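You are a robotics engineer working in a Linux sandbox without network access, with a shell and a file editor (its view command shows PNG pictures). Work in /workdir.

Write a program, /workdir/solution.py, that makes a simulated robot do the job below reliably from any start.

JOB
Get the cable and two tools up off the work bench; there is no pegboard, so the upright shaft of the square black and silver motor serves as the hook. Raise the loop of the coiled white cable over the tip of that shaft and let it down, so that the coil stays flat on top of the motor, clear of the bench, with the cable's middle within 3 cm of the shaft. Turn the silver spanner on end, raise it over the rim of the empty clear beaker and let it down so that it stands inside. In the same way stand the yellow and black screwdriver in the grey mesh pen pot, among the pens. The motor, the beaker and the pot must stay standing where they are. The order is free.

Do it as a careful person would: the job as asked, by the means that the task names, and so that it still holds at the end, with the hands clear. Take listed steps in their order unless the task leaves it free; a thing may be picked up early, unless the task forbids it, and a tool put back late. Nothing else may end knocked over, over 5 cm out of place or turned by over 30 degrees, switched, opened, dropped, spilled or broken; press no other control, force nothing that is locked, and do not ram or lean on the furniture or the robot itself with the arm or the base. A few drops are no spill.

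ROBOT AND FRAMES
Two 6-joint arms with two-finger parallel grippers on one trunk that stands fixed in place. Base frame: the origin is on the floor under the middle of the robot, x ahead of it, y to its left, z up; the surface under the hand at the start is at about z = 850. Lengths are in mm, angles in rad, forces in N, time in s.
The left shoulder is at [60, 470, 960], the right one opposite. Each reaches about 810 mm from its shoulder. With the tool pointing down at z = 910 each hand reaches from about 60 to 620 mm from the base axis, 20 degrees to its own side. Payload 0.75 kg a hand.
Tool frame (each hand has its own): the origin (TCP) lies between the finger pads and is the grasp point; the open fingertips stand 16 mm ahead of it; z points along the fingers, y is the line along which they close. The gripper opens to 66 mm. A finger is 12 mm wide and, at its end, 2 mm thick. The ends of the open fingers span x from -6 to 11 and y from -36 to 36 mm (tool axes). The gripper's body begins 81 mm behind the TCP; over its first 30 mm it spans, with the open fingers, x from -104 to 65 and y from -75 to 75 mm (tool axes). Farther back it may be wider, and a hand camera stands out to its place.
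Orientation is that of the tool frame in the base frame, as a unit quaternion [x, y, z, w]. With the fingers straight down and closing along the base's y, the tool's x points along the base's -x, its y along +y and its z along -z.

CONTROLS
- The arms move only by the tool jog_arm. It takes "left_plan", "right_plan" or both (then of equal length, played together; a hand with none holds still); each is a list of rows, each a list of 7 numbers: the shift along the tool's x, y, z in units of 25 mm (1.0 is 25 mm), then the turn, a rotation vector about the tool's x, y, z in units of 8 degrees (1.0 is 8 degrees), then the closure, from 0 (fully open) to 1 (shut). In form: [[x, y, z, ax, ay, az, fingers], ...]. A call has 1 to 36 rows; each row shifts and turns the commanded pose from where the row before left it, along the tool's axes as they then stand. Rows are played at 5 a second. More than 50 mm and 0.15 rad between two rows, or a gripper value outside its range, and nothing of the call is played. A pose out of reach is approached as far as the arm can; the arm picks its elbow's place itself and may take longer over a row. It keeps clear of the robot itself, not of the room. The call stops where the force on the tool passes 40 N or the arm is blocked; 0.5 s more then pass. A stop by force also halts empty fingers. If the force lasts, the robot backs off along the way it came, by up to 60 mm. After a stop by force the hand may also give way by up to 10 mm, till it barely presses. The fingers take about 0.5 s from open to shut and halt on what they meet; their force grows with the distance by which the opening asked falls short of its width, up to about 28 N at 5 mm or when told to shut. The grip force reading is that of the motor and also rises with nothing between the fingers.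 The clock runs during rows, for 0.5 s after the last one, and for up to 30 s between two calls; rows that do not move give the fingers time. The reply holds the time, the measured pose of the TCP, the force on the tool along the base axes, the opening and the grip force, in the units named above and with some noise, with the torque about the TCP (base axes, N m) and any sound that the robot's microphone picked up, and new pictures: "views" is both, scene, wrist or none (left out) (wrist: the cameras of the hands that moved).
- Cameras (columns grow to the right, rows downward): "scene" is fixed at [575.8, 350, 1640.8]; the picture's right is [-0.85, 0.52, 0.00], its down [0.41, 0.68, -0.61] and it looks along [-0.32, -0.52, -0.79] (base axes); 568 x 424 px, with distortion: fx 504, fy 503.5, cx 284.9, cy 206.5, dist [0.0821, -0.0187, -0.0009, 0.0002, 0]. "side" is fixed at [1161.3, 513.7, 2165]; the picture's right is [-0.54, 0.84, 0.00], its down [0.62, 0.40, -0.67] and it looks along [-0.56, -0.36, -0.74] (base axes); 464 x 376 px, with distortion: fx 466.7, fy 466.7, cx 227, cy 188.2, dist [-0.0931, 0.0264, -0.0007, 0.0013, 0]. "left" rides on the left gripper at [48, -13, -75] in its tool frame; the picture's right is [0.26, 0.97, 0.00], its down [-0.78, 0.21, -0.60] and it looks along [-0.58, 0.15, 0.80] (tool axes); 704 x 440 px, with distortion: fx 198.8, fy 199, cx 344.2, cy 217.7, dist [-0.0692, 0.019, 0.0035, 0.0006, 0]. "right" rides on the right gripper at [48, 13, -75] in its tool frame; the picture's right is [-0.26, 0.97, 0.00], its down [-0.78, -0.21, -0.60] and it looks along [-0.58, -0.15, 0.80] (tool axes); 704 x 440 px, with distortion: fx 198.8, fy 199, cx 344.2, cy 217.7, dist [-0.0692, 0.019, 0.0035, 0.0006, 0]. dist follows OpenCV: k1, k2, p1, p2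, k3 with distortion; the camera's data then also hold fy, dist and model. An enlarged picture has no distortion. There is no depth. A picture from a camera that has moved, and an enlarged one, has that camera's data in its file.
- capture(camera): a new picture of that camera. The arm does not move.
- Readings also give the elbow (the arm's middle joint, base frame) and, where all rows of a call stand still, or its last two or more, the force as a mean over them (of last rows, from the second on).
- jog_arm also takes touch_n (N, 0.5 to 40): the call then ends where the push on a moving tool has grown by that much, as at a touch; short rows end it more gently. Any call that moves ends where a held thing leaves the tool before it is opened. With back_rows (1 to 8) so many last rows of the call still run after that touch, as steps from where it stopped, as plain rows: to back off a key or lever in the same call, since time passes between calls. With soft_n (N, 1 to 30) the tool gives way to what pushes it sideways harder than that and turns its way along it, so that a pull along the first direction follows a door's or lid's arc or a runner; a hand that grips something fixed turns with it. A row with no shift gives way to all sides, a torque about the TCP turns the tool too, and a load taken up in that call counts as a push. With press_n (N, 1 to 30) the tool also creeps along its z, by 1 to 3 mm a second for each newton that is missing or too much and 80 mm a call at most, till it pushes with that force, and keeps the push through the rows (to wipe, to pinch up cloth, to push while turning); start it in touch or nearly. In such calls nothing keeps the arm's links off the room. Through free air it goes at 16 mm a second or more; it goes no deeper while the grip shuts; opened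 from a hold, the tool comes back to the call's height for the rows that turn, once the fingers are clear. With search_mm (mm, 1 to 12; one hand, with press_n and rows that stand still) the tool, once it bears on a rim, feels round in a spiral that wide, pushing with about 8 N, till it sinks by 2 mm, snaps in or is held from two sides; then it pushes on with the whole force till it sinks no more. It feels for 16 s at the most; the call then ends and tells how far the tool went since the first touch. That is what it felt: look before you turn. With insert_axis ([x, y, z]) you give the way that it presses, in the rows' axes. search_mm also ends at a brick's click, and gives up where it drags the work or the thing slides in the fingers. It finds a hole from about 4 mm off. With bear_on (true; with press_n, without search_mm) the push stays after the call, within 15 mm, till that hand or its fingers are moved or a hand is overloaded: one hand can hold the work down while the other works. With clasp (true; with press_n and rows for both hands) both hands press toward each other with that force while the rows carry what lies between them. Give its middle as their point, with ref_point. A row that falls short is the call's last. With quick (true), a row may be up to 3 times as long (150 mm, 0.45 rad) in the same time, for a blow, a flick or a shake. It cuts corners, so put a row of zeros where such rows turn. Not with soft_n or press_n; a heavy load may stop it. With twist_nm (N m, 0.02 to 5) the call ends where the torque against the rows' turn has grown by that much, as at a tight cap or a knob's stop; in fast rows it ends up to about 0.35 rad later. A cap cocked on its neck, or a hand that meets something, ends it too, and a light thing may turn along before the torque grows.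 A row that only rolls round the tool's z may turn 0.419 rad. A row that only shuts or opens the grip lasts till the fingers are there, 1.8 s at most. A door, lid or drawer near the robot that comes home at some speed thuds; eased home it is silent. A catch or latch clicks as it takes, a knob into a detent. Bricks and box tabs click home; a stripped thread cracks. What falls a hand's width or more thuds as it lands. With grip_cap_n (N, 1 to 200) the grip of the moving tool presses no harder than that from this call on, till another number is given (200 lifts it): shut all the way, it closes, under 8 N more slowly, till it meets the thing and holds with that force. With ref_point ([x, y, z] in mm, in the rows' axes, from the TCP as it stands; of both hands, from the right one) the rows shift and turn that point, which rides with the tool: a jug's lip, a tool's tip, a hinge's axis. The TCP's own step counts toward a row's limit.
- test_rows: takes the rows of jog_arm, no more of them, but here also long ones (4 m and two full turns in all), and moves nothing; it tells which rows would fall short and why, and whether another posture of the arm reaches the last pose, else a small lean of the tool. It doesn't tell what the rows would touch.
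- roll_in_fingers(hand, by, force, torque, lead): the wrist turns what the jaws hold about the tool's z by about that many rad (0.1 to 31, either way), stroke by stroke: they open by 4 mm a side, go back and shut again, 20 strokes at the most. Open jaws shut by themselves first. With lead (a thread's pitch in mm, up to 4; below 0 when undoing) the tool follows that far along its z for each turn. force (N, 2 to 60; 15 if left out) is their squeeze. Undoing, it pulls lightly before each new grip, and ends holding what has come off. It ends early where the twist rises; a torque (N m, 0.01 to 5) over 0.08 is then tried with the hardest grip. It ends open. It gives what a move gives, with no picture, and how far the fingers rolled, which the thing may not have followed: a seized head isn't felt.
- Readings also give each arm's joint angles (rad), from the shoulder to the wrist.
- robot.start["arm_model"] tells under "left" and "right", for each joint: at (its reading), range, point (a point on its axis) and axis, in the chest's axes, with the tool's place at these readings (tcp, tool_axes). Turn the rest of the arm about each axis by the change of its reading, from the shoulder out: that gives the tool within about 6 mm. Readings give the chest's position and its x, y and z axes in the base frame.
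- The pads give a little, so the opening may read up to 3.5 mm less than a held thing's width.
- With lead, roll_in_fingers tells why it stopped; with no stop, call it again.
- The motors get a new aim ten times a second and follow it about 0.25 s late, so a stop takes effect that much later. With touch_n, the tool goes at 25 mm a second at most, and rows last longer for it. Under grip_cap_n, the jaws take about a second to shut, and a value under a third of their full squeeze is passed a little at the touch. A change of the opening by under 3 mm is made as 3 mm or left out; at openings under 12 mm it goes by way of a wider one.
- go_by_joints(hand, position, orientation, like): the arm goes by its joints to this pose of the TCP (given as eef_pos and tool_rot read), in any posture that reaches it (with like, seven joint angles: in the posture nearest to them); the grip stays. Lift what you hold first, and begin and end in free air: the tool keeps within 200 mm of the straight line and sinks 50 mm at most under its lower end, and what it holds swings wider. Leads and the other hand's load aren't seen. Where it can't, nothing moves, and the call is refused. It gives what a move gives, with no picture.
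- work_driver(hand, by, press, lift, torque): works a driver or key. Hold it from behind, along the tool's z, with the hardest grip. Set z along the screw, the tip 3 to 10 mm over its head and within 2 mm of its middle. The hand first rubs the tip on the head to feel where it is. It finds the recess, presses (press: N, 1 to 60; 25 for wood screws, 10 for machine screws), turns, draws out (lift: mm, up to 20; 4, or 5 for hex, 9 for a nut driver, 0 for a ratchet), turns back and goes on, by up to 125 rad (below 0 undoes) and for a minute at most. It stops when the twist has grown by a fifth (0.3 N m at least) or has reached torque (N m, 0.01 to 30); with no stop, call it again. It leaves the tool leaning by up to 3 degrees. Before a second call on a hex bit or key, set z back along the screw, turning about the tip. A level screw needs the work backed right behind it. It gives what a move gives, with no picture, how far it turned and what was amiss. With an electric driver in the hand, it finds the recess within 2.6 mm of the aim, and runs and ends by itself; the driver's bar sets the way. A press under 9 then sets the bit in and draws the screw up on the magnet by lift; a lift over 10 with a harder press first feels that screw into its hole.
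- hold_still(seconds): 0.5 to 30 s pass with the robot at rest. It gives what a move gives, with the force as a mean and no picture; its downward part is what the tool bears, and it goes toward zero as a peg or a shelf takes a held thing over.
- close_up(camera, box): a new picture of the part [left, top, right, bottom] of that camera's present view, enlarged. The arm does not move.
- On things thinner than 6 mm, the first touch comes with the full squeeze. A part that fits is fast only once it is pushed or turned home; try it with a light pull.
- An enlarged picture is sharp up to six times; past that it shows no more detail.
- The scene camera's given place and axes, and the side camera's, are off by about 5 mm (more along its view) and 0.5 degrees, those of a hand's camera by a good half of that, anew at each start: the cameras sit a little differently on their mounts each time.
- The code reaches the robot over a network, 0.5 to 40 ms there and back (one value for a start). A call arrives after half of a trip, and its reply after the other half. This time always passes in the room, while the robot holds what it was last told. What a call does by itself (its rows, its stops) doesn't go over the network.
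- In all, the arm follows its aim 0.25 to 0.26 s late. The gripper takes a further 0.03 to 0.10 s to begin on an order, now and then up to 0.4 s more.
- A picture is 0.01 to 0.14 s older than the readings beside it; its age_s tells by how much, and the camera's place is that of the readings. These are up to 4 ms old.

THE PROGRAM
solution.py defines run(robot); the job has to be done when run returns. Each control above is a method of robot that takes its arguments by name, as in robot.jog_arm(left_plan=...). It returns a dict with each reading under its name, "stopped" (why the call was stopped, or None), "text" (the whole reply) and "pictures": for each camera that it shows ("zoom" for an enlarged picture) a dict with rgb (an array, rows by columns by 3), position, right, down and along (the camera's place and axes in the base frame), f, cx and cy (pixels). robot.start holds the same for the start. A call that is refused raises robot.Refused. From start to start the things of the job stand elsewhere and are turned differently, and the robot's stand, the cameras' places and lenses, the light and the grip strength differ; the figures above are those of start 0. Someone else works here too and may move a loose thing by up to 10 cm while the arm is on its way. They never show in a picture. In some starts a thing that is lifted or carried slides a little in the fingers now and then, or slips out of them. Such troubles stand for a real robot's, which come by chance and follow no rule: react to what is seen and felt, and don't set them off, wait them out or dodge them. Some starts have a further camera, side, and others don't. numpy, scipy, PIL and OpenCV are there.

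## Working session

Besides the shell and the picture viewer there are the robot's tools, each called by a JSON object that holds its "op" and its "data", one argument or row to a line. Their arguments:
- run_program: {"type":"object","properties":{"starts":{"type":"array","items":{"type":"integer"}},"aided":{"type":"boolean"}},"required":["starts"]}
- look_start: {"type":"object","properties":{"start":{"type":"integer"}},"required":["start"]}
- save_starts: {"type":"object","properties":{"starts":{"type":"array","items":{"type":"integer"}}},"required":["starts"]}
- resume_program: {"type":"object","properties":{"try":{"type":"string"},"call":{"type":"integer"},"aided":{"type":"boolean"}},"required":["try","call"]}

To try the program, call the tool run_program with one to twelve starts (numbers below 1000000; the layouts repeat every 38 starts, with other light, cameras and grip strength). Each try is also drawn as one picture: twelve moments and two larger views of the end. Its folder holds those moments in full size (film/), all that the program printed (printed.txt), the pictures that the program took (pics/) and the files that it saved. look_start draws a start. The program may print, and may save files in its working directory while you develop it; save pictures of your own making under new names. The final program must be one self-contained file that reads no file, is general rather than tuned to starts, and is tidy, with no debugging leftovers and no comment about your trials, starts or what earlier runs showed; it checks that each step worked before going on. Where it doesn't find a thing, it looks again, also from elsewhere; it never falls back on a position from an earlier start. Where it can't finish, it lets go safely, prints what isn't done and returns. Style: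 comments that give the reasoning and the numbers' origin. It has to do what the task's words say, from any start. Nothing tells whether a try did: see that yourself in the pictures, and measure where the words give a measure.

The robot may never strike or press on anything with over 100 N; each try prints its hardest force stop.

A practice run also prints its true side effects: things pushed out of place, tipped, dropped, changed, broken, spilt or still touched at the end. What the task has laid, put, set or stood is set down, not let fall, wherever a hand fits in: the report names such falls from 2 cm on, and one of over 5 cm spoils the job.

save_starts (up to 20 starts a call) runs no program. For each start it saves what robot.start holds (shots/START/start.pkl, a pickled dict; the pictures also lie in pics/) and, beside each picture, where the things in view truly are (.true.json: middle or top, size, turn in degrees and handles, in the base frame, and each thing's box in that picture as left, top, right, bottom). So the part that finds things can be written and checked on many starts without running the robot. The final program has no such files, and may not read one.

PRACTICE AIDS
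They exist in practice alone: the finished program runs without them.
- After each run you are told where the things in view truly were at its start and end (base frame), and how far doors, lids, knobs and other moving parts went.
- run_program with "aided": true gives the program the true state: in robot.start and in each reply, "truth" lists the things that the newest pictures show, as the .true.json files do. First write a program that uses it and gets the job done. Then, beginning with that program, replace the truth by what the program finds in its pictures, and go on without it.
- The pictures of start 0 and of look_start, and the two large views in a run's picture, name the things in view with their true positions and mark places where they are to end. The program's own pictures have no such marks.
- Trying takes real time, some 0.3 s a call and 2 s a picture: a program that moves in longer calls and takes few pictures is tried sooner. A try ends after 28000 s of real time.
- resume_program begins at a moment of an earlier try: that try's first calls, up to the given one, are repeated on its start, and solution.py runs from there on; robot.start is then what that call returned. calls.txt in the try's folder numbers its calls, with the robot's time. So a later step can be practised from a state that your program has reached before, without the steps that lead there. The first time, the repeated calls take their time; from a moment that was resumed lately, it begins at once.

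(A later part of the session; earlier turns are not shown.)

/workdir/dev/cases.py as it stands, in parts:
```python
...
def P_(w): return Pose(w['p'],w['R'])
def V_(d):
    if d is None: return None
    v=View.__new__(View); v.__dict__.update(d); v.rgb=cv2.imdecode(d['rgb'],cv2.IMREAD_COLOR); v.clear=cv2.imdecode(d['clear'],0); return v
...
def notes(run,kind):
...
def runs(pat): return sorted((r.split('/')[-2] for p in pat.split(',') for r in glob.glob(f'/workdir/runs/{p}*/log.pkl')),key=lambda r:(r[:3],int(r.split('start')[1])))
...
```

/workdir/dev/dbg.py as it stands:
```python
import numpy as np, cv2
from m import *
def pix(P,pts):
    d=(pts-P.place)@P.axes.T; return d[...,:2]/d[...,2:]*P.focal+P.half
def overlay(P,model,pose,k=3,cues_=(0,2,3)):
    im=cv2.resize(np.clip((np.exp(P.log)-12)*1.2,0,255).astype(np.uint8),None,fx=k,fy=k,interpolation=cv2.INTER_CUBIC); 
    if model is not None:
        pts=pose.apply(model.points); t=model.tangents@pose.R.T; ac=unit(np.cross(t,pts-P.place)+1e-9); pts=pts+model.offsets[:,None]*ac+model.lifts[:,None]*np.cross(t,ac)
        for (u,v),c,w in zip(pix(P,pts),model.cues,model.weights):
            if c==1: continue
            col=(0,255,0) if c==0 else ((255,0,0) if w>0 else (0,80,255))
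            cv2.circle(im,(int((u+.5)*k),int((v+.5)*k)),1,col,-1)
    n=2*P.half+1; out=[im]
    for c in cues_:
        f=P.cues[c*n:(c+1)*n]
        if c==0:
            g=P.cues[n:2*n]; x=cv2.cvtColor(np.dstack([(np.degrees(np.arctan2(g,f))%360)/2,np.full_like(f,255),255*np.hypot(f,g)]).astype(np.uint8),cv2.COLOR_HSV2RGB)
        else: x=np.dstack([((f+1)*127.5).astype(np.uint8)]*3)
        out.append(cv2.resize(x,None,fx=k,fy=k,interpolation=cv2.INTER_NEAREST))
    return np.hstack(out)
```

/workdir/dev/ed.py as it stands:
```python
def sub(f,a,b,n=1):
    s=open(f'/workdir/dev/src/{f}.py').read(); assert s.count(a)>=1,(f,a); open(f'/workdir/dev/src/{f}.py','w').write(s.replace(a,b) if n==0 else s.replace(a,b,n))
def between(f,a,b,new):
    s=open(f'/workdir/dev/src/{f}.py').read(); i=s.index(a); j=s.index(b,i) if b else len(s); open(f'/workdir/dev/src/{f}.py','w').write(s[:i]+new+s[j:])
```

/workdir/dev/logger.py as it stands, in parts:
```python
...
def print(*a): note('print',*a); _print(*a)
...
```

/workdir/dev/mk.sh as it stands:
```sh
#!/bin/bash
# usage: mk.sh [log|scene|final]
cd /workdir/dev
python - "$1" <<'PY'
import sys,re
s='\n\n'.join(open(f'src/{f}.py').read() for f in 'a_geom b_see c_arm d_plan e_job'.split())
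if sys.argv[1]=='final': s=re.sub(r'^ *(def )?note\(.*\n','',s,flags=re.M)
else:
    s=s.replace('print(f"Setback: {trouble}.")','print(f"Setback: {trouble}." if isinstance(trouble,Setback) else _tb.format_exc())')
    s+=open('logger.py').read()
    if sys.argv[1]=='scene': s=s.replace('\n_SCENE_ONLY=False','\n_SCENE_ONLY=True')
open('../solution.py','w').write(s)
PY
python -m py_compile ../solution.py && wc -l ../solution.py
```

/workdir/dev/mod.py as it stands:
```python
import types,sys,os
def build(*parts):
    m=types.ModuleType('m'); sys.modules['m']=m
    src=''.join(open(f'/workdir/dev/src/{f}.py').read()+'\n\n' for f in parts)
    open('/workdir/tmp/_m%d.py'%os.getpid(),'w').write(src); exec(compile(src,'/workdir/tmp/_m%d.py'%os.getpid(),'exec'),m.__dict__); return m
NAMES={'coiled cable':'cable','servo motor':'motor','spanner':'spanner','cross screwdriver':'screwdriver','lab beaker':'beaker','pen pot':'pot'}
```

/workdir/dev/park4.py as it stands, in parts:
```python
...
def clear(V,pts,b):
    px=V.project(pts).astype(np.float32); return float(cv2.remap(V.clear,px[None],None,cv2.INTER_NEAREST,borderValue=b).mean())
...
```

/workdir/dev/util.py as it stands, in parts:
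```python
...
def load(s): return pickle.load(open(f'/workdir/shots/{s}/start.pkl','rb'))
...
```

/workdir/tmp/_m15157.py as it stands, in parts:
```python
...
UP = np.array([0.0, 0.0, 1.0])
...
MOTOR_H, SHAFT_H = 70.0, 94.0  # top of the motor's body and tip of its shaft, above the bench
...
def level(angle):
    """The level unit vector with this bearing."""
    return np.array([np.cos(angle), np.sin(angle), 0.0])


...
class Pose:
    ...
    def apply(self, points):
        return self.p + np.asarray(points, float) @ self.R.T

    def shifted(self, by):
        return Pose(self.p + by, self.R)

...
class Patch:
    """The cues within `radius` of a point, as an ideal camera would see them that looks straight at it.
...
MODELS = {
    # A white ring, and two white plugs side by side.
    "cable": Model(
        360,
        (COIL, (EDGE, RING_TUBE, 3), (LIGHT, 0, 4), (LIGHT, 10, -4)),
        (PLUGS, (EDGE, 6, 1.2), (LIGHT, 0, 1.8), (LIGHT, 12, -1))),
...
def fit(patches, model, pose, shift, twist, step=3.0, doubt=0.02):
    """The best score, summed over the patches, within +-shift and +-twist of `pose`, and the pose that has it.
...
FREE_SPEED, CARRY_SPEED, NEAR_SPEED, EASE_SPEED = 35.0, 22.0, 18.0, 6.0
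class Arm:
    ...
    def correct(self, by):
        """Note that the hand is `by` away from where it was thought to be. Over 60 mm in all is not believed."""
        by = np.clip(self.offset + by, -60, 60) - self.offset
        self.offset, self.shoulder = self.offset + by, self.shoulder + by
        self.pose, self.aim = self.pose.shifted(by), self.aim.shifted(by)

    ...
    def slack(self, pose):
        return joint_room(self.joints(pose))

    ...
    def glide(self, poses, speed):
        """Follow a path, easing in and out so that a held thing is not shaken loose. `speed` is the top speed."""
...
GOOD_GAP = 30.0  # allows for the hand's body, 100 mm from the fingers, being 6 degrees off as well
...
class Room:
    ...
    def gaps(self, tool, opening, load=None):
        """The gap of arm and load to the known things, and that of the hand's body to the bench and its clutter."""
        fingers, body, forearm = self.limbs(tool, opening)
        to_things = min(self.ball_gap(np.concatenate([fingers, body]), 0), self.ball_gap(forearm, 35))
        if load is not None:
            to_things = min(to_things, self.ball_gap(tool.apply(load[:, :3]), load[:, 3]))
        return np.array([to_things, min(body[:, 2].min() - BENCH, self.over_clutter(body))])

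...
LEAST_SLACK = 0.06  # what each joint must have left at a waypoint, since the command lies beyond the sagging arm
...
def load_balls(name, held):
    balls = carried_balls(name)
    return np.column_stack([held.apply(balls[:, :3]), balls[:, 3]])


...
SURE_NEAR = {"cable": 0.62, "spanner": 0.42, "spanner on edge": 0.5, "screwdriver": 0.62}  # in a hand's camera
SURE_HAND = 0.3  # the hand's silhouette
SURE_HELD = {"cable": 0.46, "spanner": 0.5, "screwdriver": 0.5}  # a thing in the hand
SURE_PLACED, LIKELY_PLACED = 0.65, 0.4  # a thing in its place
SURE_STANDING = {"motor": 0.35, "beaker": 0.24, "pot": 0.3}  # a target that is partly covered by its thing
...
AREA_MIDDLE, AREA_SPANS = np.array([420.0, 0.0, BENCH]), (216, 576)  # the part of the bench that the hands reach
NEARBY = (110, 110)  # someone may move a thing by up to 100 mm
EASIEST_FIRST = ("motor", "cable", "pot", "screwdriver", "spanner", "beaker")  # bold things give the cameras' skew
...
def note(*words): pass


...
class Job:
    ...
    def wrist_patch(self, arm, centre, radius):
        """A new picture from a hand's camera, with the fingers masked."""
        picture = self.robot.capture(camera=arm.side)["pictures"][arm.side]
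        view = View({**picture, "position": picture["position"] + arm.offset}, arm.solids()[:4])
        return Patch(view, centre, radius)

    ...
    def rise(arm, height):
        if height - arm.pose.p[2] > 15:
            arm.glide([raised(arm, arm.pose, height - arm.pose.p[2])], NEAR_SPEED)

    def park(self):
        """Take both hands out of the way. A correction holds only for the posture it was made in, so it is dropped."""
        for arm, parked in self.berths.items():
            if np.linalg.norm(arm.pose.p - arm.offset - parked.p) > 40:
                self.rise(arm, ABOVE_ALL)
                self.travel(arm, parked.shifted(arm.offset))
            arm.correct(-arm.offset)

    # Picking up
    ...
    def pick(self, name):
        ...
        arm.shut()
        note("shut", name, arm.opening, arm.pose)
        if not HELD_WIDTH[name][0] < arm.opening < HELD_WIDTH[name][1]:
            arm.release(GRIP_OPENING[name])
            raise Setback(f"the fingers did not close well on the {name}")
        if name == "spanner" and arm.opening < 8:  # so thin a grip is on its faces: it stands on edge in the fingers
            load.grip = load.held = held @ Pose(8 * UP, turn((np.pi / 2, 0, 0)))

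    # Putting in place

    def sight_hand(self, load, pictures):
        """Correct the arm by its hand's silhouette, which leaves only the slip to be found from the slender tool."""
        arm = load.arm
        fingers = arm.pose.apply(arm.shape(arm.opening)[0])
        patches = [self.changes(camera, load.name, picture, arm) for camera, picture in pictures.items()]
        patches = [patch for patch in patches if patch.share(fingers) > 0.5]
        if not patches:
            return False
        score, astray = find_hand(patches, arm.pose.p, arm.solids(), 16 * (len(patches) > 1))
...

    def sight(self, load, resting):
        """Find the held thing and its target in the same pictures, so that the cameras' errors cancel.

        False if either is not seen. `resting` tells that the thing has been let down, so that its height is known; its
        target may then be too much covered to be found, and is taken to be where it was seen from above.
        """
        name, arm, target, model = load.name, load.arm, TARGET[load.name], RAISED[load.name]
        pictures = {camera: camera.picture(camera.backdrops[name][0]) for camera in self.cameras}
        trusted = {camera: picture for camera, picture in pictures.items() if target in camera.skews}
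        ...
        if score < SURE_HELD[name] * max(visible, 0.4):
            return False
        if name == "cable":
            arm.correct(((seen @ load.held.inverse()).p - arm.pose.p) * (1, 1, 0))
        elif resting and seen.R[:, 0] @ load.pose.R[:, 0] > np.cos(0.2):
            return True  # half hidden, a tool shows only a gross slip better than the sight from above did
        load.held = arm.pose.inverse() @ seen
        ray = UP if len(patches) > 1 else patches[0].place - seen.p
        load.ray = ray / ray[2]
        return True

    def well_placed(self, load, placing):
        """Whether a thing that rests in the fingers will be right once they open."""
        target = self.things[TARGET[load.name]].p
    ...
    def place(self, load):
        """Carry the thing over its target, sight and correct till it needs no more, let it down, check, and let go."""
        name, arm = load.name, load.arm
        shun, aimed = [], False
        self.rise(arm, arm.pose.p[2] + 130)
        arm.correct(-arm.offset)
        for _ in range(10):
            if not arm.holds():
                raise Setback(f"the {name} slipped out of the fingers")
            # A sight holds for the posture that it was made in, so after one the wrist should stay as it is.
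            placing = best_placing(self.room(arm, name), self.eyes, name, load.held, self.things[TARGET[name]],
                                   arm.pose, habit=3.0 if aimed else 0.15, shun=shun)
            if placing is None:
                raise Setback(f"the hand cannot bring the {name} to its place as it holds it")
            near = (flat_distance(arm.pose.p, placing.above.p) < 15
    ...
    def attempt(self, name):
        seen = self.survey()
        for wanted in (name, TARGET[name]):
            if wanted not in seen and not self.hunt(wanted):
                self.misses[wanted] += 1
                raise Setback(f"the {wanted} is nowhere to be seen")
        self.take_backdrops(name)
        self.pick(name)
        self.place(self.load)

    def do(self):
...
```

```bash
cd /workdir/dev; cat > wv3.py <<'E'
from cases import *
C=[c for r in runs('035') for c in notes(r,'wrist')]
res={}
for c in C:
    w=c['w']
    if w[3] or not w[2]: continue
    d=w[4]; motor=P_(w[5]); coil=P_(w[6]); ray=w[8]
    tc=c['T']['cable']; tm=c['T']['motor']
    tring=np.array(tc['centre'])-21.5*level(np.radians(tc['yaw'])); trel=tring-np.array([*tm['centre'][:2],850])
    e0=coil.p-motor.p-trel
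    P=Patch(V_(d['view']),d['centre'],150); model=MODELS['motor']
    for side in (6,9):
      for doubt in (0.02,0.06):
        lifts=np.arange(-24,25,2.)
        opts=[fit([P],model,motor.shifted(-l*ray),(side,side,0),(0,0,0.25),doubt=doubt) for l in lifts]
        for pr in (0.05,0.15,0.3):
            k=np.argmax([o[0]-pr*(l/24)**2 for o,l in zip(opts,lifts)]); sc,seen=opts[k]
            for b in (0.5,):
                res.setdefault((side,doubt,pr,b),[]).append(e0+(1-b)*lifts[k]*ray+b*(motor.p-seen.p))
for k,E in res.items():
    E=np.array(E); h=np.hypot(E[:,0],E[:,1]); print(k,'xy rms %.1f max %.1f z rms %.1f max %.1f'%(np.sqrt((h**2).mean()),h.max(),np.sqrt((E[:,2]**2).mean()),abs(E[:,2]).max()))
E
time python wv3.py
```

```text
(6, 0.02, 0.05, 0.5) xy rms 5.9 max 9.9 z rms 3.4 max 6.9
(6, 0.02, 0.15, 0.5) xy rms 6.2 max 13.1 z rms 3.3 max 6.9
(6, 0.02, 0.3, 0.5) xy rms 6.7 max 14.4 z rms 3.2 max 6.9
(6, 0.06, 0.05, 0.5) xy rms 6.0 max 11.4 z rms 4.1 max 9.1
(6, 0.06, 0.15, 0.5) xy rms 6.4 max 13.1 z rms 3.2 max 8.9
(6, 0.06, 0.3, 0.5) xy rms 6.4 max 13.1 z rms 3.1 max 8.9
(9, 0.02, 0.05, 0.5) xy rms 5.8 max 10.6 z rms 3.7 max 7.5
(9, 0.02, 0.15, 0.5) xy rms 6.2 max 13.1 z rms 3.5 max 7.5
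(9, 0.02, 0.3, 0.5) xy rms 6.1 max 13.1 z rms 3.3 max 7.5
(9, 0.06, 0.05, 0.5) xy rms 6.1 max 11.9 z rms 4.2 max 11.1
(9, 0.06, 0.15, 0.5) xy rms 6.3 max 13.1 z rms 3.5 max 8.9
(9, 0.06, 0.3, 0.5) xy rms 6.3 max 13.1 z rms 3.3 max 7.0
real	0m5.446s
user	0m5.370s
sys	0m0.072s
```

```bash
cd /workdir/dev; python - <<'E'
from ed import *
sub('e_job','''SURE_HAND = 0.3  # the hand's silhouette
''','''SURE_HAND = 0.3  # the hand's silhouette
SURE_BELOW = 0.33  # the motor in a hand's camera, half hidden by the carried coil
''')
sub('e_job','''NEARBY = (110, 110)''','''WELL_INSIDE = 340.0  # the bench's front edge is at x = 210 to 260, and a thing that falls may bounce 80 mm
NEARBY = (110, 110)''')
sub('e_job','''    # Putting in place

''','''    def lift(self, load):
        """Raise a thing. One from near the bench's edge is drawn inward too, as far as the bench below it is clear."""
        arm, room, balls = load.arm, self.room(load.arm, load.name), load_balls(load.name, load.held)
        most = min(WELL_INSIDE - arm.pose.apply(balls[:, :3])[:, 0].min(), 60)
        for inward in np.arange(most, 10, -10):
            low, *path = (arm.pose.shifted((inward, 0, height)) for height in (30, 80, 130))
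            if all(arm.slack(pose) > LEAST_SLACK and room.gaps(pose, arm.opening, balls)[0] > GOOD_GAP + 10
                   for pose in (low, *path)):
                arm.glide([arm.pose.shifted(30 * UP), *path], NEAR_SPEED)  # straight up first, so that nothing drags
                return
        self.rise(arm, arm.pose.p[2] + 130)

    # Putting in place

''')
sub('e_job','''        self.rise(arm, arm.pose.p[2] + 130)
        arm.correct(-arm.offset)
        for _ in range(10):''','''        arm.correct(-arm.offset)
        for _ in range(10):''')
sub('e_job','''        self.pick(name)
        self.place(self.load)''','''        self.pick(name)
        self.lift(self.load)
        self.place(self.load)''')
sub('e_job','''    def sight(self, load, resting):''','''    def sight_motor(self, load):
        """Find where along a lone fixed camera's line of sight the coil is, from the motor as the hand sees it below.

        Across that line the two cameras are about equally good, so there their difference is split.
        """
        motor = self.things["motor"]
        patch = self.wrist_patch(load.arm, motor.p + MOTOR_H * UP, 150)
        options = []
        for height in range(-24, 25, 2):
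            score, seen = fit([patch], MODELS["motor"], motor.shifted(-height * load.ray), (6, 6, 0), (0, 0, 0.25))
            options.append((score - 0.05 * (height / 24) ** 2, (height * load.ray + motor.p - seen.p) / 2))
        score, astray = max(options, key=lambda option: option[0])
        note("below", "cable", score, astray, patch)
        if score > SURE_BELOW:
            load.arm.correct(astray)

    def sight(self, load, resting):''')
sub('e_job','''        load.ray = ray / ray[2]
        return True
''','''        load.ray = ray / ray[2]
        if name == "cable" and len(patches) == 1 and not resting:
            self.sight_motor(load)
        return True
''')
E
awk 'length>120' src/*.py | grep -v "note("; ./mk.sh log
```

```text
1782 ../solution.py
```

{"op": "run_program", "data": {
  "starts": [343,381,413,395,406,386,382,399,402,416],
  "aided": true
}}

```text
start 343: the program ran to its end; ended at 290 s after 159 calls; force stops 0; side effects: none; picture: runs/036_start343/film.png
truly, at the start (base frame, mm): coiled cable middle [264.0, -195.0, 857.0], turned -90.0 degrees; servo motor middle [450.0, -93.0, 897.0], turned -174.0 degrees; spanner middle [312.0, -408.0, 854.0], turned 135.0 degrees; beaker top [436.0, -422.0, 854.0], turned 96.0 degrees; cross screwdriver middle [282.0, 143.0, 865.0], turned -74.0 degrees; pen pot top [422.0, 82.0, 854.0], turned -92.0 degrees; ballpoint pen middle [397.0, 68.0, 924.0], turned -91.0 degrees; ballpoint pen middle [423.0, 110.0, 924.0], turned -92.0 degrees; ballpoint pen middle [446.0, 67.0, 924.0], turned -92.0 degrees; pen pot middle [422.0, 82.0, 899.0], turned -92.0 degrees; lab beaker middle [436.0, -424.0, 897.0], turned 96.0 degrees; speed dial middle [528.0, -380.0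, 910.0], turned to -50.0 degrees (shut -50.0, open 50.0); wooden ball middle [552.0, 39.0, 879.0], turned -90.0 degrees; turntable switch middle [522.0, -230.0, 905.0], turned to -25.0 degrees (shut -25.0, open 25.0); blue ball middle [552.0, 115.0, 882.0], turned -90.0 degrees; hex key middle [360.0, -560.0, 853.0], turned -90.0 degrees
truly, at the end (base frame, mm): coiled cable middle [448.0, -84.0, 927.0], turned 90.0 degrees; servo motor middle [450.0, -93.0, 897.0], turned -174.0 degrees; spanner middle [454.0, -428.0, 930.0], turned -12.0 degrees; beaker top [436.0, -422.0, 854.0], turned 96.0 degrees; cross screwdriver middle [409.0, 87.0, 945.0], turned -72.0 degrees; pen pot top [424.0, 78.0, 854.0], turned -91.0 degrees; ballpoint pen middle [425.0, 106.0, 924.0], turned -91.0 degrees; lab beaker middle [436.0, -424.0, 897.0], turned 96.0 degrees; ballpoint pen middle [400.0, 64.0, 924.0], turned -90.0 degrees; jar lid middle [290.0, 630.0, 949.0], turned -90.0 degrees; pen pot middle [424.0, 78.0, 899.0], turned -91.0 degrees; ballpoint pen middle [448.0, 63.0, 924.0], turned -91.0 degrees; turntable switch middle [522.0, -230.0, 905.0], turned to -25.0 degrees (shut -25.0, open 25.0); speed dial middle [528.0, -380.0, 910.0], turned to -50.0 degrees (shut -50.0, open 50.0); bead jar middle [290.0, 630.0, 901.0], turned -90.0 degrees; hex key middle [360.0, -560.0, 853.0], turned -90.0 degrees
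truly, parts that move: speed dial turns from -50 (shut) to 50 (open) degrees: -50 at the start, -50 to -50 on the way, -50 at the end; turntable switch turns from -25 (shut) to 25 (open) degrees: -25 at the start, -25 to -25 on the way, -25 at the end; touch meter switch turns from -25 (shut) to 25 (open) degrees: 25 at the start, 25 to 25 on the way, 25 at the end; bench scale tare button slides from 0 (shut) to 2 (open) mm: -0 at the start, -0 to -0 on the way, -0 at the end; reset button slides from 0 (shut) to 4 (open) mm: -0 at the start, -0 to -0 on the way, -0 at the end; roll timer switch turns from -25 (shut) to 25 (open) degrees: -25 at the start, -25 to -25 on the way, -25 at the end; zero button slides from 0 (shut) to 4 (open) mm: -0 at the start, -0 to -0 on the way, -0 at the end; turntable platter turns from 0 (shut) to 360 (open) degrees: 0 at the start, 0 to 0 on the way, 0 at the end
Setback: the cable is no longer under the hand.
The cable is in its place at the motor.
The spanner is in its place at the beaker.
The screwdriver is in its place at the pot.

start 381: the program ran to its end; ended at 255 s after 144 calls; force stops 0; side effects: none; picture: runs/036_start381/film.png
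truly, at the start (base frame, mm): coiled cable middle [264.0, -195.0, 857.0], turned -90.0 degrees; servo motor middle [450.0, -93.0, 897.0], turned -174.0 degrees; spanner middle [312.0, -408.0, 854.0], turned 135.0 degrees; beaker top [436.0, -422.0, 854.0], turned 96.0 degrees; cross screwdriver middle [282.0, 143.0, 865.0], turned -74.0 degrees; pen pot top [422.0, 82.0, 854.0], turned -92.0 degrees; ballpoint pen middle [397.0, 68.0, 924.0], turned -91.0 degrees; ballpoint pen middle [446.0, 67.0, 924.0], turned -92.0 degrees; ballpoint pen middle [423.0, 110.0, 924.0], turned -92.0 degrees; pen pot middle [422.0, 82.0, 899.0], turned -92.0 degrees; wooden ball middle [552.0, 39.0, 879.0], turned -90.0 degrees; blue ball middle [552.0, 115.0, 882.0], turned -90.0 degrees; turntable switch middle [522.0, -230.0, 905.0], turned to -25.0 degrees (shut -25.0, open 25.0); red ball middle [552.0, 191.0, 884.0], turned -90.0 degrees; lab beaker middle [436.0, -424.0, 897.0], turned 96.0 degrees; roll timer switch middle [623.0, -45.0, 900.0], turned to -25.0 degrees (shut -25.0, open 25.0)
truly, at the end (base frame, mm): coiled cable middle [450.0, -99.0, 927.0], turned -86.0 degrees; servo motor middle [450.0, -93.0, 897.0], turned -174.0 degrees; spanner middle [451.0, -434.0, 930.0], turned -33.0 degrees; beaker top [436.0, -422.0, 854.0], turned 96.0 degrees; cross screwdriver middle [412.0, 64.0, 940.0], turned 64.0 degrees; pen pot top [422.0, 82.0, 854.0], turned -91.0 degrees; ballpoint pen middle [423.0, 110.0, 924.0], turned -91.0 degrees; lab beaker middle [436.0, -424.0, 897.0], turned 96.0 degrees; ballpoint pen middle [398.0, 69.0, 924.0], turned -91.0 degrees; jar lid middle [290.0, 630.0, 949.0], turned -90.0 degrees; pen pot middle [422.0, 82.0, 899.0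], turned -91.0 degrees; ballpoint pen middle [447.0, 68.0, 924.0], turned -92.0 degrees; turntable switch middle [522.0, -230.0, 905.0], turned to -25.0 degrees (shut -25.0, open 25.0); speed dial middle [528.0, -380.0, 910.0], turned to -50.0 degrees (shut -50.0, open 50.0); bead jar middle [290.0, 630.0, 901.0], turned -90.0 degrees; hex key middle [360.0, -560.0, 853.0], turned -90.0 degrees
truly, parts that move: turntable switch turns from -25 (shut) to 25 (open) degrees: -25 at the start, -25 to -25 on the way, -25 at the end; roll timer switch turns from -25 (shut) to 25 (open) degrees: -25 at the start, -25 to -25 on the way, -25 at the end; speed dial turns from -50 (shut) to 50 (open) degrees: -50 at the start, -50 to -50 on the way, -50 at the end; bench scale tare button slides from 0 (shut) to 2 (open) mm: -0 at the start, -0 to -0 on the way, -0 at the end; reset button slides from 0 (shut) to 4 (open) mm: -0 at the start, -0 to -0 on the way, -0 at the end; touch meter switch turns from -25 (shut) to 25 (open) degrees: 25 at the start, 25 to 25 on the way, 25 at the end; zero button slides from 0 (shut) to 4 (open) mm: -0 at the start, -0 to -0 on the way, -0 at the end; turntable platter turns from 0 (shut) to 360 (open) degrees: 0 at the start, 0 to 0 on the way, 0 at the end
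Setback: the cable is no longer under the hand.
The cable is in its place at the motor.
The spanner is in its place at the beaker.
The screwdriver is in its place at the pot.

start 413: the program ran to its end; ended at 237 s after 148 calls; force stops 0; side effects: none; picture: runs/036_start413/film.png
truly, at the start (base frame, mm): coiled cable middle [401.0, 43.0, 857.0], turned -90.0 degrees; servo motor middle [453.0, -123.0, 897.0], turned -176.0 degrees; spanner middle [276.0, -332.0, 854.0], turned -87.0 degrees; beaker top [386.0, -296.0, 854.0], turned 32.0 degrees; cross screwdriver middle [257.0, 189.0, 865.0], turned 89.0 degrees; pen pot top [382.0, 161.0, 854.0], turned 178.0 degrees; ballpoint pen middle [367.0, 137.0, 924.0], turned 178.0 degrees; lab beaker middle [384.0, -297.0, 897.0], turned 32.0 degrees; ballpoint pen middle [368.0, 186.0, 924.0], turned 179.0 degrees; ballpoint pen middle [410.0, 160.0, 924.0], turned 178.0 degrees; pen pot middle [382.0, 161.0, 899.0], turned 178.0 degrees; turntable switch middle [522.0, -230.0, 905.0], turned to -25.0 degrees (shut -25.0, open 25.0); speed dial middle [528.0, -380.0, 910.0], turned to -50.0 degrees (shut -50.0, open 50.0); wooden ball middle [505.0, 99.0, 879.0], turned -90.0 degrees; blue ball middle [505.0, 175.0, 882.0], turned -90.0 degrees; red ball middle [505.0, 251.0, 884.0], turned -90.0 degrees
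truly, at the end (base frame, mm): coiled cable middle [448.0, -128.0, 927.0], turned -105.0 degrees; servo motor middle [453.0, -123.0, 897.0], turned -175.0 degrees; spanner middle [394.0, -280.0, 929.0], turned -112.0 degrees; beaker top [386.0, -296.0, 854.0], turned 32.0 degrees; cross screwdriver middle [381.0, 186.0, 946.0], turned -147.0 degrees; pen pot top [382.0, 161.0, 854.0], turned 178.0 degrees; ballpoint pen middle [368.0, 186.0, 924.0], turned 179.0 degrees; lab beaker middle [384.0, -297.0, 897.0], turned 32.0 degrees; ballpoint pen middle [367.0, 137.0, 924.0], turned 178.0 degrees; ballpoint pen middle [410.0, 160.0, 924.0], turned 178.0 degrees; pen pot middle [382.0, 161.0, 899.0], turned 178.0 degrees; hex key middle [313.0, -500.0, 853.0], turned -90.0 degrees; jar lid middle [290.0, 630.0, 949.0], turned -90.0 degrees; red ball middle [505.0, 251.0, 884.0], turned -90.0 degrees; turntable switch middle [522.0, -230.0, 905.0], turned to -25.0 degrees (shut -25.0, open 25.0); speed dial middle [528.0, -380.0, 910.0], turned to -50.0 degrees (shut -50.0, open 50.0)
truly, parts that move: turntable switch turns from -25 (shut) to 25 (open) degrees: -25 at the start, -25 to -25 on the way, -25 at the end; speed dial turns from -50 (shut) to 50 (open) degrees: -50 at the start, -50 to -50 on the way, -50 at the end; reset button slides from 0 (shut) to 4 (open) mm: -0 at the start, -0 to -0 on the way, -0 at the end; turntable platter turns from 0 (shut) to 360 (open) degrees: 0 at the start, 0 to 0 on the way, 0 at the end; roll timer switch turns from -25 (shut) to 25 (open) degrees: -25 at the start, -25 to -25 on the way, -25 at the end; grey bench drawer slides from 0 (shut) to 330 (open) mm: 0 at the start, 0 to 0 on the way, 0 at the end; touch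 meter switch turns from -25 (shut) to 25 (open) degrees: 25 at the start, 25 to 25 on the way, 25 at the end
The cable is in its place at the motor.
The spanner is in its place at the beaker.
The screwdriver is in its place at the pot.

start 395: the program ran to its end; ended at 227 s after 124 calls; force stops 0; side effects: none; picture: runs/036_start395/film.png
truly, at the start (base frame, mm): coiled cable middle [374.0, -152.0, 857.0], turned -90.0 degrees; servo motor middle [539.0, -179.0, 897.0], turned 19.0 degrees; spanner middle [296.0, -190.0, 854.0], turned 94.0 degrees; beaker top [397.0, -377.0, 854.0], turned 4.0 degrees; cross screwdriver middle [416.0, 258.0, 865.0], turned 168.0 degrees; pen pot top [489.0, -46.0, 854.0], turned -71.0 degrees; lab beaker middle [395.0, -377.0, 897.0], turned 4.0 degrees; ballpoint pen middle [480.0, -19.0, 924.0], turned -71.0 degrees; speed dial middle [578.0, -380.0, 910.0], turned to -50.0 degrees (shut -50.0, open 50.0); ballpoint pen middle [471.0, -67.0, 924.0], turned -70.0 degrees; turntable switch middle [572.0, -230.0, 905.0], turned to -25.0 degrees (shut -25.0, open 25.0); pen pot middle [489.0, -46.0, 899.0], turned -71.0 degrees; ballpoint pen middle [516.0, -52.0, 924.0], turned -71.0 degrees; hex key middle [410.0, -535.0, 853.0], turned -90.0 degrees; wooden ball middle [602.0, 64.0, 879.0], turned -90.0 degrees; turntable platter middle [725.0, -318.0, 906.0], turned to 0.0 degrees (shut 0.0, open 360.0)
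truly, at the end (base frame, mm): coiled cable middle [534.0, -185.0, 927.0], turned -167.0 degrees; servo motor middle [539.0, -179.0, 897.0], turned 19.0 degrees; spanner middle [400.0, -359.0, 929.0], turned -99.0 degrees; beaker top [397.0, -378.0, 854.0], turned 4.0 degrees; cross screwdriver middle [471.0, -37.0, 945.0], turned 26.0 degrees; pen pot top [490.0, -46.0, 854.0], turned -72.0 degrees; lab beaker middle [395.0, -378.0, 897.0], turned 4.0 degrees; hex key middle [410.0, -535.0, 853.0], turned -90.0 degrees; touch meter switch middle [583.0, -522.0, 910.0], turned to 25.0 degrees (shut -25.0, open 25.0); speed dial middle [578.0, -380.0, 910.0], turned to -50.0 degrees (shut -50.0, open 50.0); jar lid middle [340.0, 630.0, 949.0], turned -90.0 degrees; zero button middle [579.0, -615.0, 909.0], slid to -0.0 (shut 0.0, open 4.0); bead jar middle [340.0, 630.0, 901.0], turned -90.0 degrees; turntable switch middle [572.0, -230.0, 905.0], turned to -25.0 degrees (shut -25.0, open 25.0)
truly, parts that move: speed dial turns from -50 (shut) to 50 (open) degrees: -50 at the start, -50 to -50 on the way, -50 at the end; turntable switch turns from -25 (shut) to 25 (open) degrees: -25 at the start, -25 to -25 on the way, -25 at the end; turntable platter turns from 0 (shut) to 360 (open) degrees: 0 at the start, 0 to 0 on the way, 0 at the end; zero button slides from 0 (shut) to 4 (open) mm: -0 at the start, -0 to -0 on the way, -0 at the end; reset button slides from 0 (shut) to 4 (open) mm: -0 at the start, -0 to -0 on the way, -0 at the end; roll timer switch turns from -25 (shut) to 25 (open) degrees: -25 at the start, -25 to -25 on the way, -25 at the end; touch meter switch turns from -25 (shut) to 25 (open) degrees: 25 at the start, 25 to 25 on the way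, 25 at the end; touch meter cup slides from -1 (shut) to 6 (open) mm: 0 at the start, 0 to 0 on the way, 0 at the end
The cable is in its place at the motor.
The spanner is in its place at the beaker.
The screwdriver is in its place at the pot.

start 406: the program ran to its end; ended at 249 s after 150 calls; force stops 0; side effects: none; picture: runs/036_start406/film.png
truly, at the start (base frame, mm): coiled cable middle [290.0, -78.0, 857.0], turned -90.0 degrees; servo motor middle [516.0, -38.0, 897.0], turned 85.0 degrees; spanner middle [316.0, -291.0, 854.0], turned -88.0 degrees; beaker top [407.0, -219.0, 854.0], turned -162.0 degrees; cross screwdriver middle [309.0, 114.0, 865.0], turned -108.0 degrees; pen pot top [435.0, 103.0, 854.0], turned -95.0 degrees; ballpoint pen middle [410.0, 91.0, 924.0], turned -94.0 degrees; lab beaker middle [409.0, -218.0, 897.0], turned -162.0 degrees; ballpoint pen middle [437.0, 131.0, 924.0], turned -95.0 degrees; ballpoint pen middle [458.0, 87.0, 924.0], turned -95.0 degrees; pen pot middle [435.0, 103.0, 899.0], turned -95.0 degrees; turntable switch middle [522.0, -280.0, 905.0], turned to -25.0 degrees (shut -25.0, open 25.0); wooden ball middle [552.0, 92.0, 879.0], turned -90.0 degrees; blue ball middle [552.0, 168.0, 882.0], turned -90.0 degrees; reset button middle [630.0, -165.0, 899.0], slid to -0.0 (shut 0.0, open 4.0); roll timer switch middle [623.0, -95.0, 900.0], turned to -25.0 degrees (shut -25.0, open 25.0)
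truly, at the end (base frame, mm): coiled cable middle [513.0, -44.0, 927.0], turned -165.0 degrees; servo motor middle [516.0, -38.0, 897.0], turned 85.0 degrees; spanner middle [422.0, -229.0, 929.0], turned 148.0 degrees; cross screwdriver middle [426.0, 116.0, 944.0], turned -77.0 degrees; pen pot top [435.0, 103.0, 854.0], turned -95.0 degrees; lab beaker middle [408.0, -218.0, 897.0], turned -162.0 degrees; jar lid middle [290.0, 580.0, 949.0], turned -90.0 degrees; ballpoint pen middle [409.0, 93.0, 924.0], turned -95.0 degrees; bead jar middle [290.0, 580.0, 901.0], turned -90.0 degrees; ballpoint pen middle [456.0, 109.0, 921.0], turned -96.0 degrees; hex key middle [360.0, -507.0, 853.0], turned -90.0 degrees; pen pot middle [435.0, 103.0, 899.0], turned -95.0 degrees; ballpoint pen middle [459.0, 90.0, 924.0], turned -96.0 degrees; turntable switch middle [522.0, -280.0, 905.0], turned to -25.0 degrees (shut -25.0, open 25.0); bench scale tare button middle [514.0, 345.0, 869.0], slid to -0.0 (shut 0.0, open 2.0); chequered calibration board middle [420.0, 580.0, 913.0], turned -90.0 degrees
truly, parts that move: turntable switch turns from -25 (shut) to 25 (open) degrees: -25 at the start, -25 to -25 on the way, -25 at the end; reset button slides from 0 (shut) to 4 (open) mm: -0 at the start, -0 to -0 on the way, -0 at the end; roll timer switch turns from -25 (shut) to 25 (open) degrees: -25 at the start, -25 to -25 on the way, -25 at the end; speed dial turns from -50 (shut) to 50 (open) degrees: -50 at the start, -50 to -50 on the way, -50 at the end; bench scale tare button slides from 0 (shut) to 2 (open) mm: -0 at the start, -0 to -0 on the way, -0 at the end; turntable platter turns from 0 (shut) to 360 (open) degrees: 0 at the start, 0 to 0 on the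 way, 0 at the end
Setback: the spanner is no longer under the hand.
The cable is in its place at the motor.
The spanner is in its place at the beaker.
The screwdriver is in its place at the pot.

start 386: the program ran to its end; ended at 246 s after 132 calls; force stops 0; side effects: none; picture: runs/036_start386/film.png
truly, at the start (base frame, mm): coiled cable middle [252.0, -47.0, 857.0], turned -90.0 degrees; servo motor middle [425.0, -121.0, 897.0], turned -48.0 degrees; spanner middle [276.0, -224.0, 854.0], turned 84.0 degrees; beaker top [402.0, -278.0, 854.0], turned -3.0 degrees; cross screwdriver middle [305.0, 217.0, 865.0], turned 110.0 degrees; pen pot top [346.0, 45.0, 854.0], turned 92.0 degrees; ballpoint pen middle [322.0, 59.0, 924.0], turned 91.0 degrees; ballpoint pen middle [347.0, 17.0, 924.0], turned 92.0 degrees; ballpoint pen middle [370.0, 60.0, 924.0], turned 92.0 degrees; pen pot middle [346.0, 45.0, 899.0], turned 92.0 degrees; lab beaker middle [400.0, -278.0, 897.0], turned -3.0 degrees; turntable switch middle [522.0, -230.0, 905.0], turned to -25.0 degrees (shut -25.0, open 25.0); speed dial middle [528.0, -380.0, 910.0], turned to -50.0 degrees (shut -50.0, open 50.0); wooden ball middle [470.0, 99.0, 879.0], turned -90.0 degrees; blue ball middle [470.0, 175.0, 882.0], turned -90.0 degrees; red ball middle [470.0, 251.0, 884.0], turned -90.0 degrees
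truly, at the end (base frame, mm): coiled cable middle [424.0, -126.0, 927.0], turned -104.0 degrees; servo motor middle [425.0, -121.0, 897.0], turned -48.0 degrees; spanner middle [417.0, -288.0, 929.0], turned 151.0 degrees; beaker top [402.0, -278.0, 854.0], turned -3.0 degrees; cross screwdriver middle [339.0, 62.0, 942.0], turned -67.0 degrees; pen pot top [346.0, 45.0, 854.0], turned 92.0 degrees; lab beaker middle [400.0, -278.0, 897.0], turned -3.0 degrees; ballpoint pen middle [321.0, 57.0, 924.0], turned 91.0 degrees; hex key middle [278.0, -500.0, 853.0], turned -90.0 degrees; ballpoint pen middle [370.0, 59.0, 924.0], turned 92.0 degrees; red ball middle [470.0, 251.0, 884.0], turned -90.0 degrees; ballpoint pen middle [345.0, 17.0, 924.0], turned 92.0 degrees; pen pot middle [346.0, 45.0, 899.0], turned 92.0 degrees; jar lid middle [290.0, 630.0, 949.0], turned -90.0 degrees; blue ball middle [470.0, 175.0, 882.0], turned -90.0 degrees; turntable switch middle [522.0, -230.0, 905.0], turned to -25.0 degrees (shut -25.0, open 25.0)
truly, parts that move: turntable switch turns from -25 (shut) to 25 (open) degrees: -25 at the start, -25 to -25 on the way, -25 at the end; speed dial turns from -50 (shut) to 50 (open) degrees: -50 at the start, -50 to -50 on the way, -50 at the end; touch meter switch turns from -25 (shut) to 25 (open) degrees: 25 at the start, 25 to 25 on the way, 25 at the end; turntable platter turns from 0 (shut) to 360 (open) degrees: 0 at the start, 0 to 0 on the way, 0 at the end; reset button slides from 0 (shut) to 4 (open) mm: -0 at the start, -0 to -0 on the way, -0 at the end; grey bench drawer slides from 0 (shut) to 330 (open) mm: 0 at the start, 0 to 0 on the way, 0 at the end; roll timer switch turns from -25 (shut) to 25 (open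) degrees: -25 at the start, -25 to -25 on the way, -25 at the end; bench scale tare button slides from 0 (shut) to 2 (open) mm: -0 at the start, -0 to -0 on the way, -0 at the end
The cable is in its place at the motor.
The spanner is in its place at the beaker.
The screwdriver is in its place at the pot.

start 382: the program ran to its end; ended at 297 s after 169 calls; force stops 0; side effects: none; picture: runs/036_start382/film.png
truly, at the start (base frame, mm): coiled cable middle [386.0, 88.0, 857.0], turned -90.0 degrees; servo motor middle [410.0, -33.0, 897.0], turned -134.0 degrees; spanner middle [363.0, -218.0, 854.0], turned 79.0 degrees; beaker top [534.0, -168.0, 854.0], turned -95.0 degrees; cross screwdriver middle [348.0, 276.0, 865.0], turned -131.0 degrees; pen pot top [494.0, 149.0, 854.0], turned 110.0 degrees; ballpoint pen middle [466.0, 154.0, 924.0], turned 110.0 degrees; ballpoint pen middle [504.0, 122.0, 924.0], turned 110.0 degrees; ballpoint pen middle [512.0, 171.0, 924.0], turned 110.0 degrees; pen pot middle [494.0, 149.0, 899.0], turned 110.0 degrees; lab beaker middle [534.0, -166.0, 897.0], turned -95.0 degrees; wooden ball middle [602.0, 136.0, 879.0], turned -90.0 degrees; blue ball middle [602.0, 212.0, 882.0], turned -90.0 degrees; red ball middle [602.0, 288.0, 884.0], turned -90.0 degrees; turntable switch middle [572.0, -230.0, 905.0], turned to -25.0 degrees (shut -25.0, open 25.0); grey bench drawer middle [471.0, 236.0, 724.0], slid to 0.0 (shut 0.0, open 330.0)
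truly, at the end (base frame, mm): coiled cable middle [404.0, -34.0, 927.0], turned -179.0 degrees; servo motor middle [410.0, -33.0, 897.0], turned -134.0 degrees; spanner middle [551.0, -177.0, 929.0], turned 158.0 degrees; beaker top [534.0, -168.0, 854.0], turned -95.0 degrees; cross screwdriver middle [479.0, 162.0, 940.0], turned -47.0 degrees; pen pot top [494.0, 149.0, 854.0], turned 110.0 degrees; ballpoint pen middle [467.0, 154.0, 924.0], turned 110.0 degrees; hex key middle [410.0, -463.0, 853.0], turned -90.0 degrees; jar lid middle [340.0, 630.0, 949.0], turned -90.0 degrees; ballpoint pen middle [512.0, 170.0, 924.0], turned 110.0 degrees; ballpoint pen middle [504.0, 122.0, 924.0], turned 110.0 degrees; pen pot middle [494.0, 149.0, 899.0], turned 110.0 degrees; bead jar middle [340.0, 630.0, 901.0], turned -90.0 degrees; lab beaker middle [534.0, -166.0, 897.0], turned -95.0 degrees; turntable switch middle [572.0, -230.0, 905.0], turned to -25.0 degrees (shut -25.0, open 25.0); speed dial middle [578.0, -380.0, 910.0], turned to -50.0 degrees (shut -50.0, open 50.0)
truly, parts that move: turntable switch turns from -25 (shut) to 25 (open) degrees: -25 at the start, -25 to -25 on the way, -25 at the end; grey bench drawer slides from 0 (shut) to 330 (open) mm: 0 at the start, 0 to 0 on the way, 0 at the end; roll timer switch turns from -25 (shut) to 25 (open) degrees: -25 at the start, -25 to -25 on the way, -25 at the end; speed dial turns from -50 (shut) to 50 (open) degrees: -50 at the start, -50 to -50 on the way, -50 at the end; bench scale tare button slides from 0 (shut) to 2 (open) mm: -0 at the start, -0 to -0 on the way, -0 at the end; reset button slides from 0 (shut) to 4 (open) mm: -0 at the start, -0 to -0 on the way, -0 at the end; touch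 meter switch turns from -25 (shut) to 25 (open) degrees: 25 at the start, 25 to 25 on the way, 25 at the end; turntable platter turns from 0 (shut) to 360 (open) degrees: 0 at the start, 0 to 0 on the way, 0 at the end
Setback: the cable is no longer under the hand.
The cable is in its place at the motor.
The spanner is in its place at the beaker.
The screwdriver is in its place at the pot.

start 399: the program ran to its end; ended at 232 s after 132 calls; force stops 0; side effects: none; picture: runs/036_start399/film.png
truly, at the start (base frame, mm): coiled cable middle [326.0, 82.0, 857.0], turned -90.0 degrees; servo motor middle [419.0, -61.0, 897.0], turned -139.0 degrees; spanner middle [264.0, -194.0, 854.0], turned -66.0 degrees; beaker top [413.0, -322.0, 854.0], turned -123.0 degrees; cross screwdriver middle [310.0, 224.0, 865.0], turned -27.0 degrees; pen pot top [449.0, 69.0, 854.0], turned 164.0 degrees; ballpoint pen middle [429.0, 50.0, 924.0], turned 164.0 degrees; ballpoint pen middle [442.0, 96.0, 924.0], turned 165.0 degrees; ballpoint pen middle [476.0, 61.0, 924.0], turned 164.0 degrees; pen pot middle [449.0, 69.0, 899.0], turned 164.0 degrees; lab beaker middle [414.0, -321.0, 897.0], turned -123.0 degrees; turntable switch middle [522.0, -230.0, 905.0], turned to -25.0 degrees (shut -25.0, open 25.0); wooden ball middle [552.0, 135.0, 879.0], turned -90.0 degrees; speed dial middle [528.0, -380.0, 910.0], turned to -50.0 degrees (shut -50.0, open 50.0); reset button middle [630.0, -115.0, 899.0], slid to -0.0 (shut 0.0, open 4.0); blue ball middle [552.0, 211.0, 882.0], turned -90.0 degrees
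truly, at the end (base frame, mm): coiled cable middle [416.0, -66.0, 927.0], turned -88.0 degrees; servo motor middle [419.0, -61.0, 897.0], turned -139.0 degrees; spanner middle [429.0, -330.0, 929.0], turned 159.0 degrees; beaker top [412.0, -322.0, 854.0], turned -123.0 degrees; cross screwdriver middle [432.0, 72.0, 944.0], turned 30.0 degrees; pen pot top [449.0, 69.0, 854.0], turned 164.0 degrees; lab beaker middle [413.0, -320.0, 897.0], turned -123.0 degrees; hex key middle [360.0, -464.0, 853.0], turned -90.0 degrees; ballpoint pen middle [442.0, 96.0, 924.0], turned 165.0 degrees; jar lid middle [290.0, 630.0, 949.0], turned -90.0 degrees; ballpoint pen middle [430.0, 49.0, 924.0], turned 164.0 degrees; turntable switch middle [522.0, -230.0, 905.0], turned to -25.0 degrees (shut -25.0, open 25.0); speed dial middle [528.0, -380.0, 910.0], turned to -50.0 degrees (shut -50.0, open 50.0); pen pot middle [449.0, 69.0, 899.0], turned 164.0 degrees; bead jar middle [290.0, 630.0, 901.0], turned -90.0 degrees; ballpoint pen middle [476.0, 61.0, 924.0], turned 164.0 degrees
truly, parts that move: turntable switch turns from -25 (shut) to 25 (open) degrees: -25 at the start, -25 to -25 on the way, -25 at the end; speed dial turns from -50 (shut) to 50 (open) degrees: -50 at the start, -50 to -50 on the way, -50 at the end; reset button slides from 0 (shut) to 4 (open) mm: -0 at the start, -0 to -0 on the way, -0 at the end; roll timer switch turns from -25 (shut) to 25 (open) degrees: -25 at the start, -25 to -25 on the way, -25 at the end; grey bench drawer slides from 0 (shut) to 330 (open) mm: 0 at the start, 0 to 0 on the way, 0 at the end; bench scale tare button slides from 0 (shut) to 2 (open) mm: -0 at the start, -0 to -0 on the way, -0 at the end; touch meter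 switch turns from -25 (shut) to 25 (open) degrees: 25 at the start, 25 to 25 on the way, 25 at the end; turntable platter turns from 0 (shut) to 360 (open) degrees: 0 at the start, 0 to 0 on the way, 0 at the end
The cable is in its place at the motor.
The spanner is in its place at the beaker.
The screwdriver is in its place at the pot.

start 402: the program ran to its end; ended at 299 s after 166 calls; force stops 0; side effects: none; picture: runs/036_start402/film.png
truly, at the start (base frame, mm): coiled cable middle [348.0, -60.0, 857.0], turned -90.0 degrees; servo motor middle [533.0, 21.0, 897.0], turned 82.0 degrees; spanner middle [281.0, -264.0, 854.0], turned 30.0 degrees; cross screwdriver middle [358.0, 333.0, 865.0], turned -88.0 degrees; pen pot top [350.0, 72.0, 854.0], turned -44.0 degrees; ballpoint pen middle [330.0, 92.0, 924.0], turned -44.0 degrees; ballpoint pen middle [343.0, 45.0, 924.0], turned -44.0 degrees; ballpoint pen middle [377.0, 79.0, 924.0], turned -45.0 degrees; pen pot middle [350.0, 72.0, 899.0], turned -44.0 degrees; lab beaker middle [476.0, -168.0, 897.0], turned 120.0 degrees; turntable switch middle [522.0, -230.0, 905.0], turned to -25.0 degrees (shut -25.0, open 25.0); wooden ball middle [552.0, 143.0, 879.0], turned -90.0 degrees; blue ball middle [552.0, 219.0, 882.0], turned -90.0 degrees; red ball middle [552.0, 295.0, 884.0], turned -90.0 degrees; speed dial middle [528.0, -380.0, 910.0], turned to -50.0 degrees (shut -50.0, open 50.0); ball tray middle [590.0, 219.0, 863.0], turned -90.0 degrees
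truly, at the end (base frame, mm): coiled cable middle [526.0, 20.0, 927.0], turned -165.0 degrees; servo motor middle [533.0, 21.0, 897.0], turned 82.0 degrees; spanner middle [486.0, -183.0, 928.0], turned 135.0 degrees; beaker top [475.0, -166.0, 854.0], turned 120.0 degrees; cross screwdriver middle [349.0, 90.0, 942.0], turned -88.0 degrees; pen pot top [350.0, 72.0, 854.0], turned -45.0 degrees; ballpoint pen middle [330.0, 91.0, 924.0], turned -45.0 degrees; ballpoint pen middle [377.0, 79.0, 924.0], turned -45.0 degrees; hex key middle [360.0, -456.0, 853.0], turned -90.0 degrees; ballpoint pen middle [343.0, 45.0, 924.0], turned -44.0 degrees; pen pot middle [350.0, 72.0, 899.0], turned -45.0 degrees; jar lid middle [290.0, 630.0, 949.0], turned -90.0 degrees; lab beaker middle [476.0, -167.0, 897.0], turned 120.0 degrees; turntable switch middle [522.0, -230.0, 905.0], turned to -25.0 degrees (shut -25.0, open 25.0); speed dial middle [528.0, -380.0, 910.0], turned to -50.0 degrees (shut -50.0, open 50.0); bead jar middle [290.0, 630.0, 901.0], turned -90.0 degrees
truly, parts that move: turntable switch turns from -25 (shut) to 25 (open) degrees: -25 at the start, -25 to -25 on the way, -25 at the end; speed dial turns from -50 (shut) to 50 (open) degrees: -50 at the start, -50 to -50 on the way, -50 at the end; reset button slides from 0 (shut) to 4 (open) mm: -0 at the start, -0 to -0 on the way, -0 at the end; roll timer switch turns from -25 (shut) to 25 (open) degrees: -25 at the start, -25 to -25 on the way, -25 at the end; bench scale tare button slides from 0 (shut) to 2 (open) mm: -0 at the start, -0 to -0 on the way, -0 at the end; turntable platter turns from 0 (shut) to 360 (open) degrees: 0 at the start, 0 to 0 on the way, 0 at the end; grey bench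 drawer slides from 0 (shut) to 330 (open) mm: 0 at the start, 0 to 0 on the way, 0 at the end; touch meter switch turns from -25 (shut) to 25 (open) degrees: 25 at the start, 25 to 25 on the way, 25 at the end
Setback: the hand cannot bring the cable to its place as it holds it.
The cable is in its place at the motor.
The spanner is in its place at the beaker.
The screwdriver is in its place at the pot.

start 416: the program ran to its end; ended at 223 s after 124 calls; force stops 0; side effects: none; picture: runs/036_start416/film.png
truly, at the start (base frame, mm): coiled cable middle [256.0, -76.0, 857.0], turned -90.0 degrees; servo motor middle [384.0, -52.0, 897.0], turned -23.0 degrees; spanner middle [296.0, -283.0, 854.0], turned 68.0 degrees; beaker top [410.0, -244.0, 854.0], turned -48.0 degrees; cross screwdriver middle [277.0, 242.0, 865.0], turned 124.0 degrees; pen pot top [381.0, 79.0, 854.0], turned -81.0 degrees; ballpoint pen middle [359.0, 61.0, 924.0], turned -81.0 degrees; ballpoint pen middle [377.0, 107.0, 924.0], turned -81.0 degrees; ballpoint pen middle [407.0, 68.0, 924.0], turned -82.0 degrees; pen pot middle [381.0, 79.0, 899.0], turned -81.0 degrees; lab beaker middle [409.0, -243.0, 897.0], turned -48.0 degrees; turntable switch middle [522.0, -230.0, 905.0], turned to -25.0 degrees (shut -25.0, open 25.0); wooden ball middle [513.0, 99.0, 879.0], turned -90.0 degrees; speed dial middle [528.0, -380.0, 910.0], turned to -50.0 degrees (shut -50.0, open 50.0); blue ball middle [513.0, 175.0, 882.0], turned -90.0 degrees; red ball middle [513.0, 251.0, 884.0], turned -90.0 degrees
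truly, at the end (base frame, mm): coiled cable middle [385.0, -56.0, 927.0], turned -92.0 degrees; servo motor middle [384.0, -52.0, 897.0], turned -23.0 degrees; spanner middle [422.0, -258.0, 929.0], turned 135.0 degrees; cross screwdriver middle [372.0, 62.0, 942.0], turned 63.0 degrees; pen pot top [381.0, 79.0, 854.0], turned -81.0 degrees; lab beaker middle [409.0, -243.0, 897.0], turned -48.0 degrees; ballpoint pen middle [376.0, 106.0, 924.0], turned -81.0 degrees; ballpoint pen middle [360.0, 66.0, 923.0], turned -94.0 degrees; hex key middle [321.0, -500.0, 853.0], turned -90.0 degrees; ballpoint pen middle [407.0, 69.0, 924.0], turned -82.0 degrees; pen pot middle [381.0, 79.0, 899.0], turned -81.0 degrees; jar lid middle [290.0, 630.0, 949.0], turned -90.0 degrees; turntable switch middle [522.0, -230.0, 905.0], turned to -25.0 degrees (shut -25.0, open 25.0); red ball middle [513.0, 251.0, 884.0], turned -90.0 degrees; speed dial middle [528.0, -380.0, 910.0], turned to -50.0 degrees (shut -50.0, open 50.0); bead jar middle [290.0, 630.0, 901.0], turned -90.0 degrees
truly, parts that move: turntable switch turns from -25 (shut) to 25 (open) degrees: -25 at the start, -25 to -25 on the way, -25 at the end; speed dial turns from -50 (shut) to 50 (open) degrees: -50 at the start, -50 to -50 on the way, -50 at the end; reset button slides from 0 (shut) to 4 (open) mm: -0 at the start, -0 to -0 on the way, -0 at the end; roll timer switch turns from -25 (shut) to 25 (open) degrees: -25 at the start, -25 to -25 on the way, -25 at the end; grey bench drawer slides from 0 (shut) to 330 (open) mm: 0 at the start, 0 to 0 on the way, 0 at the end; touch meter switch turns from -25 (shut) to 25 (open) degrees: 25 at the start, 25 to 25 on the way, 25 at the end; zero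 button slides from 0 (shut) to 4 (open) mm: -0 at the start, -0 to -0 on the way, -0 at the end; turntable platter turns from 0 (shut) to 360 (open) degrees: 0 at the start, 0 to 0 on the way, 0 at the end
The cable is in its place at the motor.
The spanner is in its place at the beaker.
The screwdriver is in its place at the pot.
```

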